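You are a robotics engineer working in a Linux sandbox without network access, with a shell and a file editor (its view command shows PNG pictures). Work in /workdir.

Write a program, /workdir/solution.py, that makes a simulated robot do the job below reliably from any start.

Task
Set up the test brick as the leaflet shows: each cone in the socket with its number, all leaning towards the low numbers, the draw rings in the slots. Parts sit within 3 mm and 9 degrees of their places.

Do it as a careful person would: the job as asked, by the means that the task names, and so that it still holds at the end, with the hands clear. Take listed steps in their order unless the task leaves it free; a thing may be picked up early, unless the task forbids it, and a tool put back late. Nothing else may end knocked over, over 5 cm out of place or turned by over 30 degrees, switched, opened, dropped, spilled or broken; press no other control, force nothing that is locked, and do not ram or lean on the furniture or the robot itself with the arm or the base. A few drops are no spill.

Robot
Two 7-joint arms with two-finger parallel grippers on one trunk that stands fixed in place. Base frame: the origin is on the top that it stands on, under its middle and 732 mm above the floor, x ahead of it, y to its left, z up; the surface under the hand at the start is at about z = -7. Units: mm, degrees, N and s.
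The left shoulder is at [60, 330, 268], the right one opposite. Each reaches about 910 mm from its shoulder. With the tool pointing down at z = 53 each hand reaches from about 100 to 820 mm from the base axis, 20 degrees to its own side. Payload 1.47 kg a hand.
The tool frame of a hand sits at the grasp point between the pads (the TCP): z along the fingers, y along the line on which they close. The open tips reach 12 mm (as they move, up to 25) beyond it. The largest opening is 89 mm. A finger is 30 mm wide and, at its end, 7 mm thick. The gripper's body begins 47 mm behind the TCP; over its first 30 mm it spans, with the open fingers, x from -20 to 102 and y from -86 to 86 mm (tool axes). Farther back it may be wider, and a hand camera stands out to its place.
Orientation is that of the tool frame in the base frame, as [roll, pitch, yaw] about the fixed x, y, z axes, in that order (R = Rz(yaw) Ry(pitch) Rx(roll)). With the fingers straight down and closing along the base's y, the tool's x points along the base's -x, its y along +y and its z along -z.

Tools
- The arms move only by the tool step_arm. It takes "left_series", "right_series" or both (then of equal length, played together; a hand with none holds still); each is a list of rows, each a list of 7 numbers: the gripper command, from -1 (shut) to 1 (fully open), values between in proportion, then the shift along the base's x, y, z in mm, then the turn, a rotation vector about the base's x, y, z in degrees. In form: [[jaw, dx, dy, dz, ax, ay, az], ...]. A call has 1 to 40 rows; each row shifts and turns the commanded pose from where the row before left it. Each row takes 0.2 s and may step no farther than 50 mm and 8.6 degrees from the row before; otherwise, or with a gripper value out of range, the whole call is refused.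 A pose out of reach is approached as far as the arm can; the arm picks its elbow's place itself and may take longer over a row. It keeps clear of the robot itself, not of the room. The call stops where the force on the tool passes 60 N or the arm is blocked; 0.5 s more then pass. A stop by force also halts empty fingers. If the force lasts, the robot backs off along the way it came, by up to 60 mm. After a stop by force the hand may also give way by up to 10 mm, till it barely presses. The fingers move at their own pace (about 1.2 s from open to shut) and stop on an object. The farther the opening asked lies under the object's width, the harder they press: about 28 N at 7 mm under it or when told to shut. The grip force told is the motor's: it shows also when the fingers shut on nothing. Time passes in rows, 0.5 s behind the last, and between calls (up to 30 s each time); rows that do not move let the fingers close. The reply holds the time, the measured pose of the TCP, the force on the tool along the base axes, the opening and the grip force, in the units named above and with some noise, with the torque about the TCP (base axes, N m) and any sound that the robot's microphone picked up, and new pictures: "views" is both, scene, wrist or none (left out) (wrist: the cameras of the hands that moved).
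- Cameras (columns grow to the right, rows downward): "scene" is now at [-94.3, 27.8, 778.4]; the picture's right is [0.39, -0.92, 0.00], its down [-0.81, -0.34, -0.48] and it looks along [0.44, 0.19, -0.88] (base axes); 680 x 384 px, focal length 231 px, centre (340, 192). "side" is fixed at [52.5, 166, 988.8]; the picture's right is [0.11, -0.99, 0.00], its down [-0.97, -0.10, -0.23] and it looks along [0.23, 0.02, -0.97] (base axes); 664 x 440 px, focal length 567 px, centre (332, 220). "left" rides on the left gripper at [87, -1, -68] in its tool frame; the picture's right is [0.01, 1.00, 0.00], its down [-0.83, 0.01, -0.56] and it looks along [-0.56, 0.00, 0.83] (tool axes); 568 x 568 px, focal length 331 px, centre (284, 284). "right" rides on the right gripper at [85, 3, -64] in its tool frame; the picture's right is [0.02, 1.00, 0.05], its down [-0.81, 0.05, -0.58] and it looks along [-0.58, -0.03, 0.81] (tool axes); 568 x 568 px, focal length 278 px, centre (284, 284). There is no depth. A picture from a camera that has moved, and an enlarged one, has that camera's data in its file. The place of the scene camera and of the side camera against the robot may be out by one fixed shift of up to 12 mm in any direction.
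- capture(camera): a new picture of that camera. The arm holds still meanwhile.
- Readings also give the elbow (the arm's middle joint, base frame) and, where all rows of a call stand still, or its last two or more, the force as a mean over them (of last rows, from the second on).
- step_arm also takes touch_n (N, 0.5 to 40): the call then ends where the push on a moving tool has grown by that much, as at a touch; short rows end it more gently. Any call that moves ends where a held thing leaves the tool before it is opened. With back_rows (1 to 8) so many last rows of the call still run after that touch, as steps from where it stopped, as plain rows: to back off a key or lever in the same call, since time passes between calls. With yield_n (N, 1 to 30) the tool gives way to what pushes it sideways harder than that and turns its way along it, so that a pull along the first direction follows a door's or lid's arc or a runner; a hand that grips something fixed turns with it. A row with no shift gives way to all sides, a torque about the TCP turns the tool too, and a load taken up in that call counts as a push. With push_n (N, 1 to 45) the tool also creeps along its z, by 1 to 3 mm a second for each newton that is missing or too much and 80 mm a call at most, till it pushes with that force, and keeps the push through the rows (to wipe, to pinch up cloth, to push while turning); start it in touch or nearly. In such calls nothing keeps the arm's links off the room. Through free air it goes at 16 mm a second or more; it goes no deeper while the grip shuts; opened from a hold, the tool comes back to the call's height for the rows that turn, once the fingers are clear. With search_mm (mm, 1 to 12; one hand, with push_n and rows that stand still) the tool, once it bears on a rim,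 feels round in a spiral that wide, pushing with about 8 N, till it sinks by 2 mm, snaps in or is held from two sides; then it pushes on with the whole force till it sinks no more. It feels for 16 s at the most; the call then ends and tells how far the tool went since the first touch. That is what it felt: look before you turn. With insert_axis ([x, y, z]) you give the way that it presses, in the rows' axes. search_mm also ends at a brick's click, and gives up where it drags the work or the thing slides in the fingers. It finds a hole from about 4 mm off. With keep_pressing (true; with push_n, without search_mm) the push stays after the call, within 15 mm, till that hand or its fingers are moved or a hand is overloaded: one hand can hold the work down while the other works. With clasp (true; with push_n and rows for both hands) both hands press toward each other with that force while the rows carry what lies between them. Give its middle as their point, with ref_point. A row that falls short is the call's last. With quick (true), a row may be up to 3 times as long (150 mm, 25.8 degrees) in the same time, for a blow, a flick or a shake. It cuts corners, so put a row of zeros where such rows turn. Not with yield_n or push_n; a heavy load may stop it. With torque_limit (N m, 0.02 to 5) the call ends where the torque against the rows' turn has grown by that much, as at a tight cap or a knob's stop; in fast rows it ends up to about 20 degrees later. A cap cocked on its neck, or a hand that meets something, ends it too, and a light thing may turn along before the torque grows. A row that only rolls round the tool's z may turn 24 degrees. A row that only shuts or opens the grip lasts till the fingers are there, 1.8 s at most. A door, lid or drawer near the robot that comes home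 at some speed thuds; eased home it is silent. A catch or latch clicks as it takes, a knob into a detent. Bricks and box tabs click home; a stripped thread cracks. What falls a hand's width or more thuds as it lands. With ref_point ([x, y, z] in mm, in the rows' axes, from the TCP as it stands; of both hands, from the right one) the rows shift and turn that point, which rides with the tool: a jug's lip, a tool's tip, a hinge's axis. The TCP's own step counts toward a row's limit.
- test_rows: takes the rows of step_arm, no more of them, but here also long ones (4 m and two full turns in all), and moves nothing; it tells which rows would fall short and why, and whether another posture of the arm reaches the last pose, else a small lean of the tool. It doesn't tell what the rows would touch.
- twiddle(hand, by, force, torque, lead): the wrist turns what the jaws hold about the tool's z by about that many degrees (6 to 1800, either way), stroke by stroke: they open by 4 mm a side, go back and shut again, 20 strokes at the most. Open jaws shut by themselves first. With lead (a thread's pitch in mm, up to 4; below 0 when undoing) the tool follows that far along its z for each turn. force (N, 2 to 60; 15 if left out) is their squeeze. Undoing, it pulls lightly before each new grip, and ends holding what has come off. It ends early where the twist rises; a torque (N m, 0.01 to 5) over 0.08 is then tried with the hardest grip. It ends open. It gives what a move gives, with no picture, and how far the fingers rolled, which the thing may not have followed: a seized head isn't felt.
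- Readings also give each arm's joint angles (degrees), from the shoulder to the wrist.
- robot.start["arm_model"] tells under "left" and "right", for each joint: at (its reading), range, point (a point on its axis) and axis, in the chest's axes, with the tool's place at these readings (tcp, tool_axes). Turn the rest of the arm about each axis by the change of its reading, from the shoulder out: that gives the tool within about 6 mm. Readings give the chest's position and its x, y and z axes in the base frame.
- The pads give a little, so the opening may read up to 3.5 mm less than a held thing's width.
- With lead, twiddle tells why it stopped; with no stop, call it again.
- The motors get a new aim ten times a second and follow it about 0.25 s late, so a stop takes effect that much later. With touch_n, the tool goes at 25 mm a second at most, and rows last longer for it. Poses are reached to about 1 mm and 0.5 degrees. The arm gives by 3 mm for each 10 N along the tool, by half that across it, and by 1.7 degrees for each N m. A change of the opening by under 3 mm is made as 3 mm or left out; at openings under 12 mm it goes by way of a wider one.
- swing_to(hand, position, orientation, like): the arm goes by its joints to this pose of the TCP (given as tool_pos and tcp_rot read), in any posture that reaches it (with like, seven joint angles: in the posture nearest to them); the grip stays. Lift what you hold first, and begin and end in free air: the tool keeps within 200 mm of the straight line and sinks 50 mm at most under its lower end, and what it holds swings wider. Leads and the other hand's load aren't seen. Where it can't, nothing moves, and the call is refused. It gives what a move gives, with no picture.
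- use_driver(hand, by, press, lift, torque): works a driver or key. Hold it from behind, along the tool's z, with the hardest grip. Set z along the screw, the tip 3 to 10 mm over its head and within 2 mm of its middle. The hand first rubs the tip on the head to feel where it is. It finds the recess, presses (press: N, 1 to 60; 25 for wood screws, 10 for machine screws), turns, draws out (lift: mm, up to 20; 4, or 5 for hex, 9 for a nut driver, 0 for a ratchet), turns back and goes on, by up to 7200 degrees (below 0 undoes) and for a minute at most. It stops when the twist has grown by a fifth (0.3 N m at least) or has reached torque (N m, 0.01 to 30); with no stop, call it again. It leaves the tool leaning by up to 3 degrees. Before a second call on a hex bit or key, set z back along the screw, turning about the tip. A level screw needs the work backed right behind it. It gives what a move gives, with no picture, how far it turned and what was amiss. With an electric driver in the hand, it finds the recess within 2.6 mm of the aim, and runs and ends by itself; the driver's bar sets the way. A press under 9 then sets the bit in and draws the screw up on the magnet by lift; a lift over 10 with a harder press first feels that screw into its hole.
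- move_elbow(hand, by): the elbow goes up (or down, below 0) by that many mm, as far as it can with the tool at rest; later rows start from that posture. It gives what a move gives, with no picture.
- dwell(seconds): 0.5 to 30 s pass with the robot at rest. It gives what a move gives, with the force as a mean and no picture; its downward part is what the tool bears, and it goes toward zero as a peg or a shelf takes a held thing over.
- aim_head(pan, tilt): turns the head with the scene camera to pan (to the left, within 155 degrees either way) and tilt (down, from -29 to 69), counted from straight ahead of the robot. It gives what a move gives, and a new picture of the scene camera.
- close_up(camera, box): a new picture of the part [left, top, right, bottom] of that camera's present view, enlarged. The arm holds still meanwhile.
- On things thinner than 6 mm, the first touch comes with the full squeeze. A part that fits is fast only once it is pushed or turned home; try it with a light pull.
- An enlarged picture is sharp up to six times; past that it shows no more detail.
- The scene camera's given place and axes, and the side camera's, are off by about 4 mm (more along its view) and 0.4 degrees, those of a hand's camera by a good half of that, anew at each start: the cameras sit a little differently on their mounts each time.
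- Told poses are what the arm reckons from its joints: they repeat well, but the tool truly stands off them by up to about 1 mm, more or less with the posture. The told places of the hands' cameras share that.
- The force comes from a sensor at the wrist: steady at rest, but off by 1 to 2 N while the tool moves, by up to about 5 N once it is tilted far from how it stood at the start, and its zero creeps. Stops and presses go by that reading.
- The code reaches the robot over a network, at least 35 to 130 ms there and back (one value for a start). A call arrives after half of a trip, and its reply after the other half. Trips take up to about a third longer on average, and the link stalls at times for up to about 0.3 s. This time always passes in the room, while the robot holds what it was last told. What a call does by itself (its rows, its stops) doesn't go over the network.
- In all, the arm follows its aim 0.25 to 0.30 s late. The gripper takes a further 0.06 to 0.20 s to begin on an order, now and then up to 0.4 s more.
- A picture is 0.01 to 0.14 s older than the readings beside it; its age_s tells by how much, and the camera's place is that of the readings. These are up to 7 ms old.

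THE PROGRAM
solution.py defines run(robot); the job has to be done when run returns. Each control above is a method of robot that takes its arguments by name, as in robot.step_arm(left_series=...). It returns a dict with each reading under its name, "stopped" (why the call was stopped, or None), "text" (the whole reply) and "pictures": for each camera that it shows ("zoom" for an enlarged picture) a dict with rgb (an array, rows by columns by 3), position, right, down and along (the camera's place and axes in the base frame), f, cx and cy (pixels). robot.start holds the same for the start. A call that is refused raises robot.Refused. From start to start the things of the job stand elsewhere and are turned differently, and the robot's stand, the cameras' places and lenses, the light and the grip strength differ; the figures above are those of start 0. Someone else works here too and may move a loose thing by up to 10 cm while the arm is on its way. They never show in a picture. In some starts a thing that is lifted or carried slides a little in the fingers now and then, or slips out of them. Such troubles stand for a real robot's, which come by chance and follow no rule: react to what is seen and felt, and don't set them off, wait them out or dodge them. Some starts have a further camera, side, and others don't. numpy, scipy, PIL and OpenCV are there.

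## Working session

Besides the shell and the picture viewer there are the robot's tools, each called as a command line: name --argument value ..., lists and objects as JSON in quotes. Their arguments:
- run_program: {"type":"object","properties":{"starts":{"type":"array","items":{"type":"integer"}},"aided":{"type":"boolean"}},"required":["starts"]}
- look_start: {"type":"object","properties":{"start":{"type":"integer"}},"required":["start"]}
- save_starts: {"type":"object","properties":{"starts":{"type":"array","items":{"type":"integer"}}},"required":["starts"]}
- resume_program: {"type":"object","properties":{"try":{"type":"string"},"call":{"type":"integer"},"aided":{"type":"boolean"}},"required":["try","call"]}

Start 0 reads:
t: 0.0
left_tool_pos: [422.7, 499.8, 337.7]
left_tcp_rot: [180.0, 0.0, 180.0]
left_ft_force: [0.0, 0.0, 0.0]
left_moment: [0.0, 0.0, 0.0]
left_opening: 88.8
left_grasp_force: 0.1
left_joint angles: [-49.7, -16.4, 20.9, 114.6, 5.9, 80.8, 149.5]
left_elbow: [51.1, 291.1, 563.1]
right_tool_pos: [462.2, 22.5, 327.5]
right_tcp_rot: [180.0, 0.1, 179.9]
right_ft_force: [0.0, 0.0, 0.0]
right_moment: [0.0, 0.0, 0.0]
right_opening: 88.8
right_grasp_force: 0.0
right_joint angles: [32.5, 11.4, 10.0, 86.7, -2.0, 82.0, -137.3]
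right_elbow: [147.1, -263.9, 544.9]
chest position: [-0.0, -0.0, 268.0]
chest axes: [[1.0, -0.0004, 0.0], [0.0004, 1.0, 0.0], [0.0, 0.0, 1.0]]
head pan, tilt: [22.9, 61.4]
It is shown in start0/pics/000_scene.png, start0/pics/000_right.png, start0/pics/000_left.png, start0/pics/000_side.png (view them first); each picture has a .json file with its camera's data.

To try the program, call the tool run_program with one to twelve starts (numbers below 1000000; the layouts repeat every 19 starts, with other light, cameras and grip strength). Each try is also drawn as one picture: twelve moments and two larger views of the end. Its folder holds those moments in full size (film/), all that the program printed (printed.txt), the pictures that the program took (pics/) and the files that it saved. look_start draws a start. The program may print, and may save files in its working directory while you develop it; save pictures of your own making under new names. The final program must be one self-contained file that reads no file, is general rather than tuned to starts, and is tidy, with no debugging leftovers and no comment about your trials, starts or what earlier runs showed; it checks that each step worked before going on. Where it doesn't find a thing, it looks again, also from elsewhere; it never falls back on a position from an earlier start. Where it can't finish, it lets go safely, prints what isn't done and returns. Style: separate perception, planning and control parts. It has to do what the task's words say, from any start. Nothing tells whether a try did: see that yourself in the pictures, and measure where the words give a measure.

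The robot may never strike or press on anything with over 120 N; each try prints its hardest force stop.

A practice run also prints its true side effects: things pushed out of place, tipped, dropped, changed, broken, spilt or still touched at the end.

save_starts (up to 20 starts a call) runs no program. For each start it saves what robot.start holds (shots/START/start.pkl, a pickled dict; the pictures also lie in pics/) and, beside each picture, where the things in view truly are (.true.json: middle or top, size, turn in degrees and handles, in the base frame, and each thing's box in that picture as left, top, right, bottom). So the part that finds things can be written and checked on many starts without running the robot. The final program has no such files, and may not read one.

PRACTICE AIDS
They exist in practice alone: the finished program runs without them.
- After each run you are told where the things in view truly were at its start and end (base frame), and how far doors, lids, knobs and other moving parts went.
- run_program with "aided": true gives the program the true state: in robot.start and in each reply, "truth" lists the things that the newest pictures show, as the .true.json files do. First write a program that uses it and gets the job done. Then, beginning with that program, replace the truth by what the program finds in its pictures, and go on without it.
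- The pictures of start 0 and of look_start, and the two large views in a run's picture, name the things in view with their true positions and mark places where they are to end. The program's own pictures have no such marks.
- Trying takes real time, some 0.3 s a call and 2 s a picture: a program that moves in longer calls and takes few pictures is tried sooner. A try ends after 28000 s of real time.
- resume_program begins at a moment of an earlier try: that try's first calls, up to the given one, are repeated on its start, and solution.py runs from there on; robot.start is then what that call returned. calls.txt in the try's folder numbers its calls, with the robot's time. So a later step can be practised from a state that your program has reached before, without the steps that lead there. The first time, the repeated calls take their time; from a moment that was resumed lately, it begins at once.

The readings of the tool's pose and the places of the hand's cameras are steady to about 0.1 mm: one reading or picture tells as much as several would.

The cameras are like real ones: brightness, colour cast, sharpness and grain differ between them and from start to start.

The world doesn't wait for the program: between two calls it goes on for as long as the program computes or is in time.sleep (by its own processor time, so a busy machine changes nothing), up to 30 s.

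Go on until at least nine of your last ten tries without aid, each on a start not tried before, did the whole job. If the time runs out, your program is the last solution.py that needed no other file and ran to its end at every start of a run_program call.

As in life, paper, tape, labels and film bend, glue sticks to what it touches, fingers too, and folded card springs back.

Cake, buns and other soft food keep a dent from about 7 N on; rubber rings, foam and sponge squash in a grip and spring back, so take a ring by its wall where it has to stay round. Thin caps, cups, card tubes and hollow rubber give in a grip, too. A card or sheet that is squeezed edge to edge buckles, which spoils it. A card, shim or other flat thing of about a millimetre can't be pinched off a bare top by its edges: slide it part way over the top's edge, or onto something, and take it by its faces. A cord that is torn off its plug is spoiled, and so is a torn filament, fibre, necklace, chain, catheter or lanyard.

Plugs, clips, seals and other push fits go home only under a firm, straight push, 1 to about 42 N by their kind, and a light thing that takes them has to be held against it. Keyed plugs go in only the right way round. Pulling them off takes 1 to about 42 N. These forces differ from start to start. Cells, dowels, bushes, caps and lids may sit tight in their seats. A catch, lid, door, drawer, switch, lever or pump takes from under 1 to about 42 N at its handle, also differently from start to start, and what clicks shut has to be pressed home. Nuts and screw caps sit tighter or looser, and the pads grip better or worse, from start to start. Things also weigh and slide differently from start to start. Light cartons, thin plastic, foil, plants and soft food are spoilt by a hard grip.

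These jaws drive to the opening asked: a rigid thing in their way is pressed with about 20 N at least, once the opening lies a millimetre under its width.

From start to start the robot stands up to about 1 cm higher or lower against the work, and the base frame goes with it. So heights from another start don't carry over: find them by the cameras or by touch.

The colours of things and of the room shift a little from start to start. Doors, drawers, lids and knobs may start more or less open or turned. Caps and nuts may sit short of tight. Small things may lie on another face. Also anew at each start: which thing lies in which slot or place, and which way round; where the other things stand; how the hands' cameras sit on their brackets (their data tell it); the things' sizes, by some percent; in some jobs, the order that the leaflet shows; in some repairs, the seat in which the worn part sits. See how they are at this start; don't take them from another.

```bash
cd /workdir; ls -laR . | head -50; cat start0/pics/*.json; nproc; free -g; python3 -V
```

```text
.:
total 16
drwxr-xr-x  4 agent agent 4096 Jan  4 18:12 .
drwxr-xr-x 22 root  root  4096 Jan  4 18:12 ..
drwxr-xr-x  2 agent agent 4096 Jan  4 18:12 pics
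drwxr-xr-x  3 agent agent 4096 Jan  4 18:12 start0

./pics:
total 8
drwxr-xr-x 2 agent agent 4096 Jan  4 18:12 .
drwxr-xr-x 4 agent agent 4096 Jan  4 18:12 ..

./start0:
total 12
drwxr-xr-x 3 agent agent 4096 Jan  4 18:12 .
drwxr-xr-x 4 agent agent 4096 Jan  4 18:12 ..
drwxr-xr-x 2 agent agent 4096 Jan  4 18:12 pics

./start0/pics:
total 1796
drwxr-xr-x 2 agent agent   4096 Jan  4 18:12 .
drwxr-xr-x 3 agent agent   4096 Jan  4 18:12 ..
-rw-r--r-- 1 agent agent    193 Jan  1  1970 000_left.json
-rw-r--r-- 1 agent agent 509750 Jan  1  1970 000_left.png
-rw-r--r-- 1 agent agent    195 Jan  1  1970 000_right.json
-rw-r--r-- 1 agent agent 401907 Jan  1  1970 000_right.png
-rw-r--r-- 1 agent agent    193 Jan  1  1970 000_scene.json
-rw-r--r-- 1 agent agent 494516 Jan  1  1970 000_scene.png
-rw-r--r-- 1 agent agent    193 Jan  1  1970 000_side.json
-rw-r--r-- 1 agent agent 400861 Jan  1  1970 000_side.png
{"position": [335.3, 498.9, 406.8], "right": [-0.0041, 1.0, -0.0032], "down": [0.8292, 0.0052, 0.5589], "along": [0.559, -0.0004, -0.8292], "f": 331.0, "cx": 284.0, "cy": 284.0, "age_s": 0.044}{"position": [377.5, 24.8, 391.4], "right": [-0.0216, 0.9985, -0.0512], "down": [0.8128, 0.0474, 0.5806], "along": [0.5821, -0.029, -0.8125], "f": 277.9, "cx": 284.0, "cy": 284.0, "age_s": 0.035}{"position": [-94.3, 27.8, 778.4], "right": [0.3895, -0.921, 0.0], "down": [-0.8085, -0.3419, -0.4791], "along": [0.4412, 0.1866, -0.8778], "f": 230.9, "cx": 340.0, "cy": 192.0, "age_s": 0.018}{"position": [52.5, 166.0, 988.8], "right": [0.1074, -0.9942, 0.0], "down": [-0.9684, -0.1046, -0.2264], "along": [0.2251, 0.0243, -0.974], "f": 566.7, "cx": 332.0, "cy": 220.0, "age_s": 0.069}2
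               total        used        free      shared  buff/cache   available
Mem:               3           0           3           0           0           3
Swap:              0           0           0
Python 3.13.15
```

View /workdir/start0/pics/000_scene.png

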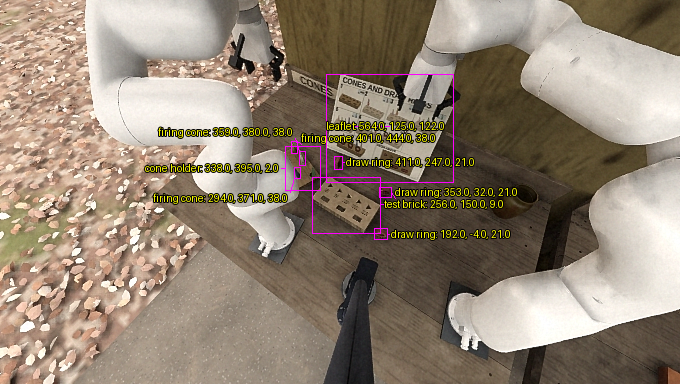

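View /workdir/start0/pics/000_right.png

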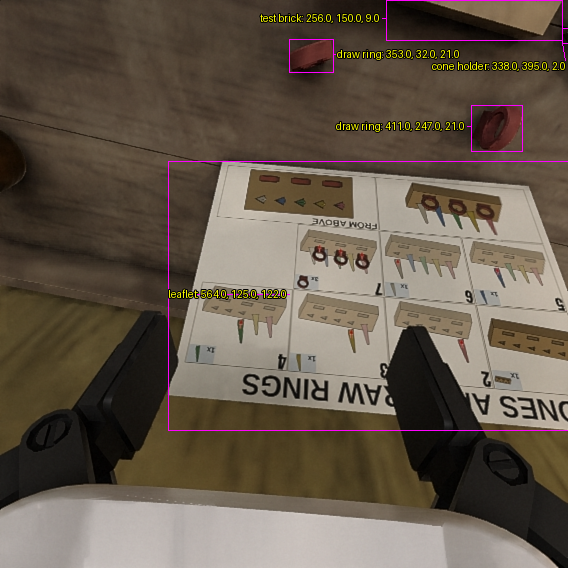

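View /workdir/start0/pics/000_left.png

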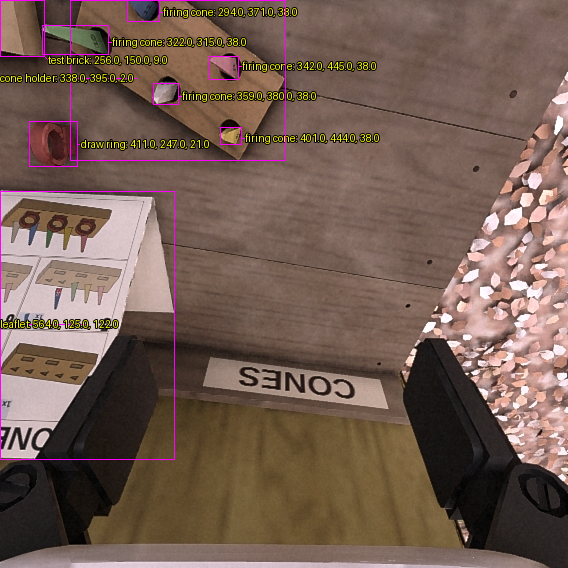

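View /workdir/start0/pics/000_side.png

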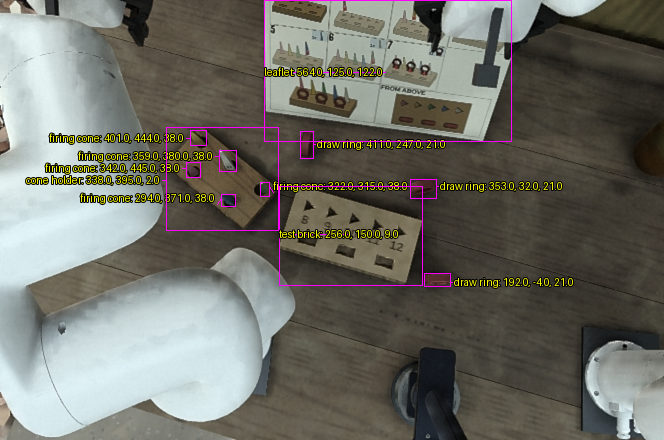

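save_starts --starts '[0,1,2,3,4,5,6,7,8,9,10,11,12,13,14,15,16,17,18,19]'

```text
shots/0: start.pkl, pics/000_scene.true.json, pics/000_right.true.json, pics/000_left.true.json, pics/000_side.true.json
shots/1: start.pkl, pics/000_scene.true.json, pics/000_right.true.json, pics/000_left.true.json, pics/000_side.true.json
shots/2: start.pkl, pics/000_scene.true.json, pics/000_right.true.json, pics/000_left.true.json, pics/000_side.true.json
shots/3: start.pkl, pics/000_scene.true.json, pics/000_right.true.json, pics/000_left.true.json, pics/000_side.true.json
shots/4: start.pkl, pics/000_scene.true.json, pics/000_right.true.json, pics/000_left.true.json, pics/000_side.true.json
shots/5: start.pkl, pics/000_scene.true.json, pics/000_right.true.json, pics/000_left.true.json, pics/000_side.true.json
shots/6: start.pkl, pics/000_scene.true.json, pics/000_right.true.json, pics/000_left.true.json, pics/000_side.true.json
shots/7: start.pkl, pics/000_scene.true.json, pics/000_right.true.json, pics/000_left.true.json, pics/000_side.true.json
shots/8: start.pkl, pics/000_scene.true.json, pics/000_right.true.json, pics/000_left.true.json, pics/000_side.true.json
shots/9: start.pkl, pics/000_scene.true.json, pics/000_right.true.json, pics/000_left.true.json, pics/000_side.true.json
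shots/10: start.pkl, pics/000_scene.true.json, pics/000_right.true.json, pics/000_left.true.json, pics/000_side.true.json
shots/11: start.pkl, pics/000_scene.true.json, pics/000_right.true.json, pics/000_left.true.json, pics/000_side.true.json
shots/12: start.pkl, pics/000_scene.true.json, pics/000_right.true.json, pics/000_left.true.json, pics/000_side.true.json
shots/13: start.pkl, pics/000_scene.true.json, pics/000_right.true.json, pics/000_left.true.json, pics/000_side.true.json
shots/14: start.pkl, pics/000_scene.true.json, pics/000_right.true.json, pics/000_left.true.json, pics/000_side.true.json
shots/15: start.pkl, pics/000_scene.true.json, pics/000_right.true.json, pics/000_left.true.json, pics/000_side.true.json
shots/16: start.pkl, pics/000_scene.true.json, pics/000_right.true.json, pics/000_left.true.json, pics/000_side.true.json
shots/17: start.pkl, pics/000_scene.true.json, pics/000_right.true.json, pics/000_left.true.json, pics/000_side.true.json
shots/18: start.pkl, pics/000_scene.true.json, pics/000_right.true.json, pics/000_left.true.json, pics/000_side.true.json
shots/19: start.pkl, pics/000_scene.true.json, pics/000_right.true.json, pics/000_left.true.json, pics/000_side.true.json
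```

```bash
cd /workdir; ls -R shots/0 shots/1; cat shots/0/pics/000_side.true.json; echo; python3 -c "
import pickle
d=pickle.load(open('shots/0/start.pkl','rb'))
for k,v in d.items():
    if k!='pictures': print(k,':',v)
for k,v in d['pictures'].items():
    print(k,{a:(b if a!='rgb' else b.shape) for a,b in v.items()})
"; pip list 2>/dev/null; which gcc g++ cc clang
```

```text
shots/0:
pics
start.pkl

shots/0/pics:
000_left.json
000_left.png
000_left.true.json
000_right.json
000_right.png
000_right.true.json
000_scene.json
000_scene.png
000_scene.true.json
000_side.json
000_side.png
000_side.true.json

shots/1:
pics
start.pkl

shots/1/pics:
000_left.json
000_left.png
000_left.true.json
000_right.json
000_right.png
000_right.true.json
000_scene.json
000_scene.png
000_scene.true.json
000_side.json
000_side.png
000_side.true.json
{"time_s": 0.0, "things": [{"name": "firing cone", "centre": [342.0, 445.0, 38.0], "size": [21.0, 18.0, 74.0], "yaw": 35.0, "tilt": 0, "foot_top_z": [1.0, 75.0], "box": [186, 162, 200, 177]}, {"name": "firing cone", "centre": [401.0, 444.0, 38.0], "size": [21.0, 18.0, 74.0], "yaw": 9.0, "tilt": 0, "foot_top_z": [1.0, 75.0], "box": [190, 130, 206, 145]}, {"name": "firing cone", "centre": [322.0, 315.0, 38.0], "size": [21.0, 18.0, 74.0], "yaw": 41.0, "tilt": 0, "foot_top_z": [1.0, 75.0], "box": [260, 182, 269, 196]}, {"name": "firing cone", "centre": [294.0, 371.0, 38.0], "size": [21.0, 18.0, 74.0], "yaw": -14.0, "tilt": 0, "foot_top_z": [1.0, 75.0], "box": [221, 194, 235, 206]}, {"name": "firing cone", "centre": [359.0, 380.0, 38.0], "size": [21.0, 18.0, 74.0], "yaw": -120.0, "tilt": 0, "foot_top_z": [1.0, 75.0], "box": [219, 150, 236, 171]}, {"name": "draw ring", "centre": [411.0, 247.0, 21.0], "size": [44.0, 16.0, 56.0], "yaw": -5.0, "tilt":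 0, "foot_top_z": [-7.0, 48.0], "box": [300, 131, 313, 158]}, {"name": "draw ring", "centre": [192.0, -4.0, 21.0], "size": [44.0, 16.0, 56.0], "yaw": 97.0, "tilt": 0, "foot_top_z": [-7.0, 48.0], "box": [424, 273, 450, 286]}, {"name": "draw ring", "centre": [353.0, 32.0, 21.0], "size": [44.0, 16.0, 56.0], "yaw": -73.0, "tilt": 0, "foot_top_z": [-7.0, 48.0], "box": [410, 179, 436, 198]}, {"name": "leaflet", "centre": [564.0, 125.0, 122.0], "size": [410.0, 188.0, 259.0], "yaw": -92.0, "tilt": 0, "foot_top_z": [-7.0, 252.0], "box": [264, 0, 511, 141]}, {"name": "cone holder", "centre": [338.0, 395.0, 2.0], "size": [188.0, 95.0, 18.0], "yaw": -123.0, "tilt": 0, "foot_top_z": [-7.0, 11.0], "box": [166, 127, 278, 230]}, {"name": "test brick", "centre": [256.0, 150.0, 9.0], "size": [227.0, 113.0, 32.0], "yaw": -100.0, "tilt": 0, "foot_top_z": [-7.0, 25.0], "box": [279, 186, 422, 285]}]}
stopped : None
text : t: 0.0
left_tool_pos: [422.7, 499.8, 337.7]
left_tcp_rot: [180.0, 0.0, 180.0]
left_ft_force: [0.0, 0.0, 0.0]
left_moment: [0.0, 0.0, 0.0]
left_opening: 88.8
left_grasp_force: 0.1
left_joint angles: [-49.7, -16.4, 20.9, 114.6, 5.9, 80.8, 149.5]
left_elbow: [51.1, 291.1, 563.1]
right_tool_pos: [462.2, 22.5, 327.5]
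right_tcp_rot: [180.0, 0.1, 179.9]
right_ft_force: [0.0, 0.0, 0.0]
right_moment: [0.0, 0.0, 0.0]
right_opening: 88.8
right_grasp_force: 0.0
right_joint angles: [32.5, 11.4, 10.0, 86.7, -2.0, 82.0, -137.3]
right_elbow: [147.1, -263.9, 544.9]
chest position: [-0.0, -0.0, 268.0]
chest axes: [[1.0, -0.0004, 0.0], [0.0004, 1.0, 0.0], [0.0, 0.0, 1.0]]
head pan, tilt: [22.9, 61.4]
t : 0.0
left_tool_pos : [422.7, 499.8, 337.7]
left_tcp_rot : [180.0, 0.0, 180.0]
left_ft_force : [0.0, 0.0, 0.0]
left_moment : [0.0, 0.0, 0.0]
left_opening : 88.8
left_grasp_force : 0.1
left_joint angles : [-49.7, -16.4, 20.9, 114.6, 5.9, 80.8, 149.5]
left_elbow : [51.1, 291.1, 563.1]
right_tool_pos : [462.2, 22.5, 327.5]
right_tcp_rot : [180.0, 0.1, 179.9]
right_ft_force : [0.0, 0.0, 0.0]
right_moment : [0.0, 0.0, 0.0]
right_opening : 88.8
right_grasp_force : 0.0
right_joint angles : [32.5, 11.4, 10.0, 86.7, -2.0, 82.0, -137.3]
right_elbow : [147.1, -263.9, 544.9]
chest position : [-0.0, -0.0, 268.0]
chest axes : [[1.0, -0.0004, 0.0], [0.0004, 1.0, 0.0], [0.0, 0.0, 1.0]]
head pan, tilt : [22.9, 61.4]
arm_model : {'left': {'at': [-49.66, -16.44, 20.91, 114.61, 5.88, 80.85, 149.52], 'range': [[-175.0, 175.0], [-116.0, 118.0], [-175.0, 175.0], [-3.0, 181.0], [-175.0, 175.0], [-95.0, 178.0], [-175.0, 175.0]], 'point': [[60.0, 330.0, 0.0], [60.0, 330.0, 0.0], [6.3, 266.8, 281.1], [51.1, 290.5, 294.9], [357.1, 461.4, 316.5], [357.1, 461.4, 316.5], [422.6, 500.0, 219.5]], 'axis': [[0.0, 0.0, -1.0], [-0.7622, 0.6473, 0.0], [0.1832, 0.2157, -0.9591], [-0.4905, 0.8656, 0.101], [-0.8509, -0.5007, 0.1591], [-0.5072, 0.8618, -0.0001], [0.0, 0.0001, 1.0]], 'slides': [False, False, False, False, False, False, False], 'tcp': [422.6, 499.9, 69.7], 'tool_axes': [[-1.0, 0.0001, 0.0], [0.0001, 1.0, -0.0001], [0.0, -0.0001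, -1.0]]}, 'right': {'at': [32.52, 11.41, 10.02, 86.72, -2.01, 81.98, -137.3], 'range': [[-175.0, 175.0], [-116.0, 118.0], [-175.0, 175.0], [-3.0, 181.0], [-175.0, 175.0], [-95.0, 178.0], [-175.0, 175.0]], 'point': [[60.0, -330.0, 0.0], [60.0, -330.0, 0.0], [108.9, -298.8, 287.2], [146.7, -263.9, 277.0], [406.0, -28.9, 306.4], [406.0, -28.9, 306.4], [462.0, 22.6, 209.5]], 'axis': [[0.0, 0.0, 1.0], [-0.5377, 0.8432, 0.0], [0.1668, 0.1063, 0.9802], [-0.6733, 0.7386, 0.0344], [0.7287, 0.6707, -0.1383], [-0.6773, 0.7358, -0.0004], [0.0012, 0.0006, -1.0]], 'slides': [False, False, False, False, False, False, False], 'tcp': [462.2, 22.7, 59.7], 'tool_axes': [[-1.0, 0.0012, -0.0012], [0.0012, 1.0, 0.0006], [0.0012, 0.0006, -1.0]]}}
scene {'position': array([-94.3,  27.8, 778.4]), 'right': array([ 0.3895, -0.921 ,  0.    ]), 'down': array([-0.8085, -0.3419, -0.4791]), 'along': array([ 0.4412,  0.1866, -0.8778]), 'f': 230.9, 'cx': 340.0, 'cy': 192.0, 'age_s': 0.018, 'rgb': (384, 680, 3)}
right {'position': array([377.5,  24.8, 391.4]), 'right': array([-0.0216,  0.9985, -0.0512]), 'down': array([0.8128, 0.0474, 0.5806]), 'along': array([ 0.5821, -0.029 , -0.8125]), 'f': 277.9, 'cx': 284.0, 'cy': 284.0, 'age_s': 0.035, 'rgb': (568, 568, 3)}
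left {'position': array([335.3, 498.9, 406.8]), 'right': array([-0.0041,  1.    , -0.0032]), 'down': array([0.8292, 0.0052, 0.5589]), 'along': array([ 5.590e-01, -4.000e-04, -8.292e-01]), 'f': 331.0, 'cx': 284.0, 'cy': 284.0, 'age_s': 0.044, 'rgb': (568, 568, 3)}
side {'position': array([ 52.5, 166. , 988.8]), 'right': array([ 0.1074, -0.9942,  0.    ]), 'down': array([-0.9684, -0.1046, -0.2264]), 'along': array([ 0.2251,  0.0243, -0.974 ]), 'f': 566.7, 'cx': 332.0, 'cy': 220.0, 'age_s': 0.069, 'rgb': (440, 664, 3)}which: no gcc in (/usr/local/sbin:/usr/local/bin:/usr/sbin:/usr/bin:/sbin:/bin)
which: no g++ in (/usr/local/sbin:/usr/local/bin:/usr/sbin:/usr/bin:/sbin:/bin)
which: no cc in (/usr/local/sbin:/usr/local/bin:/usr/sbin:/usr/bin:/sbin:/bin)
which: no clang in (/usr/local/sbin:/usr/local/bin:/usr/sbin:/usr/bin:/sbin:/bin)
```

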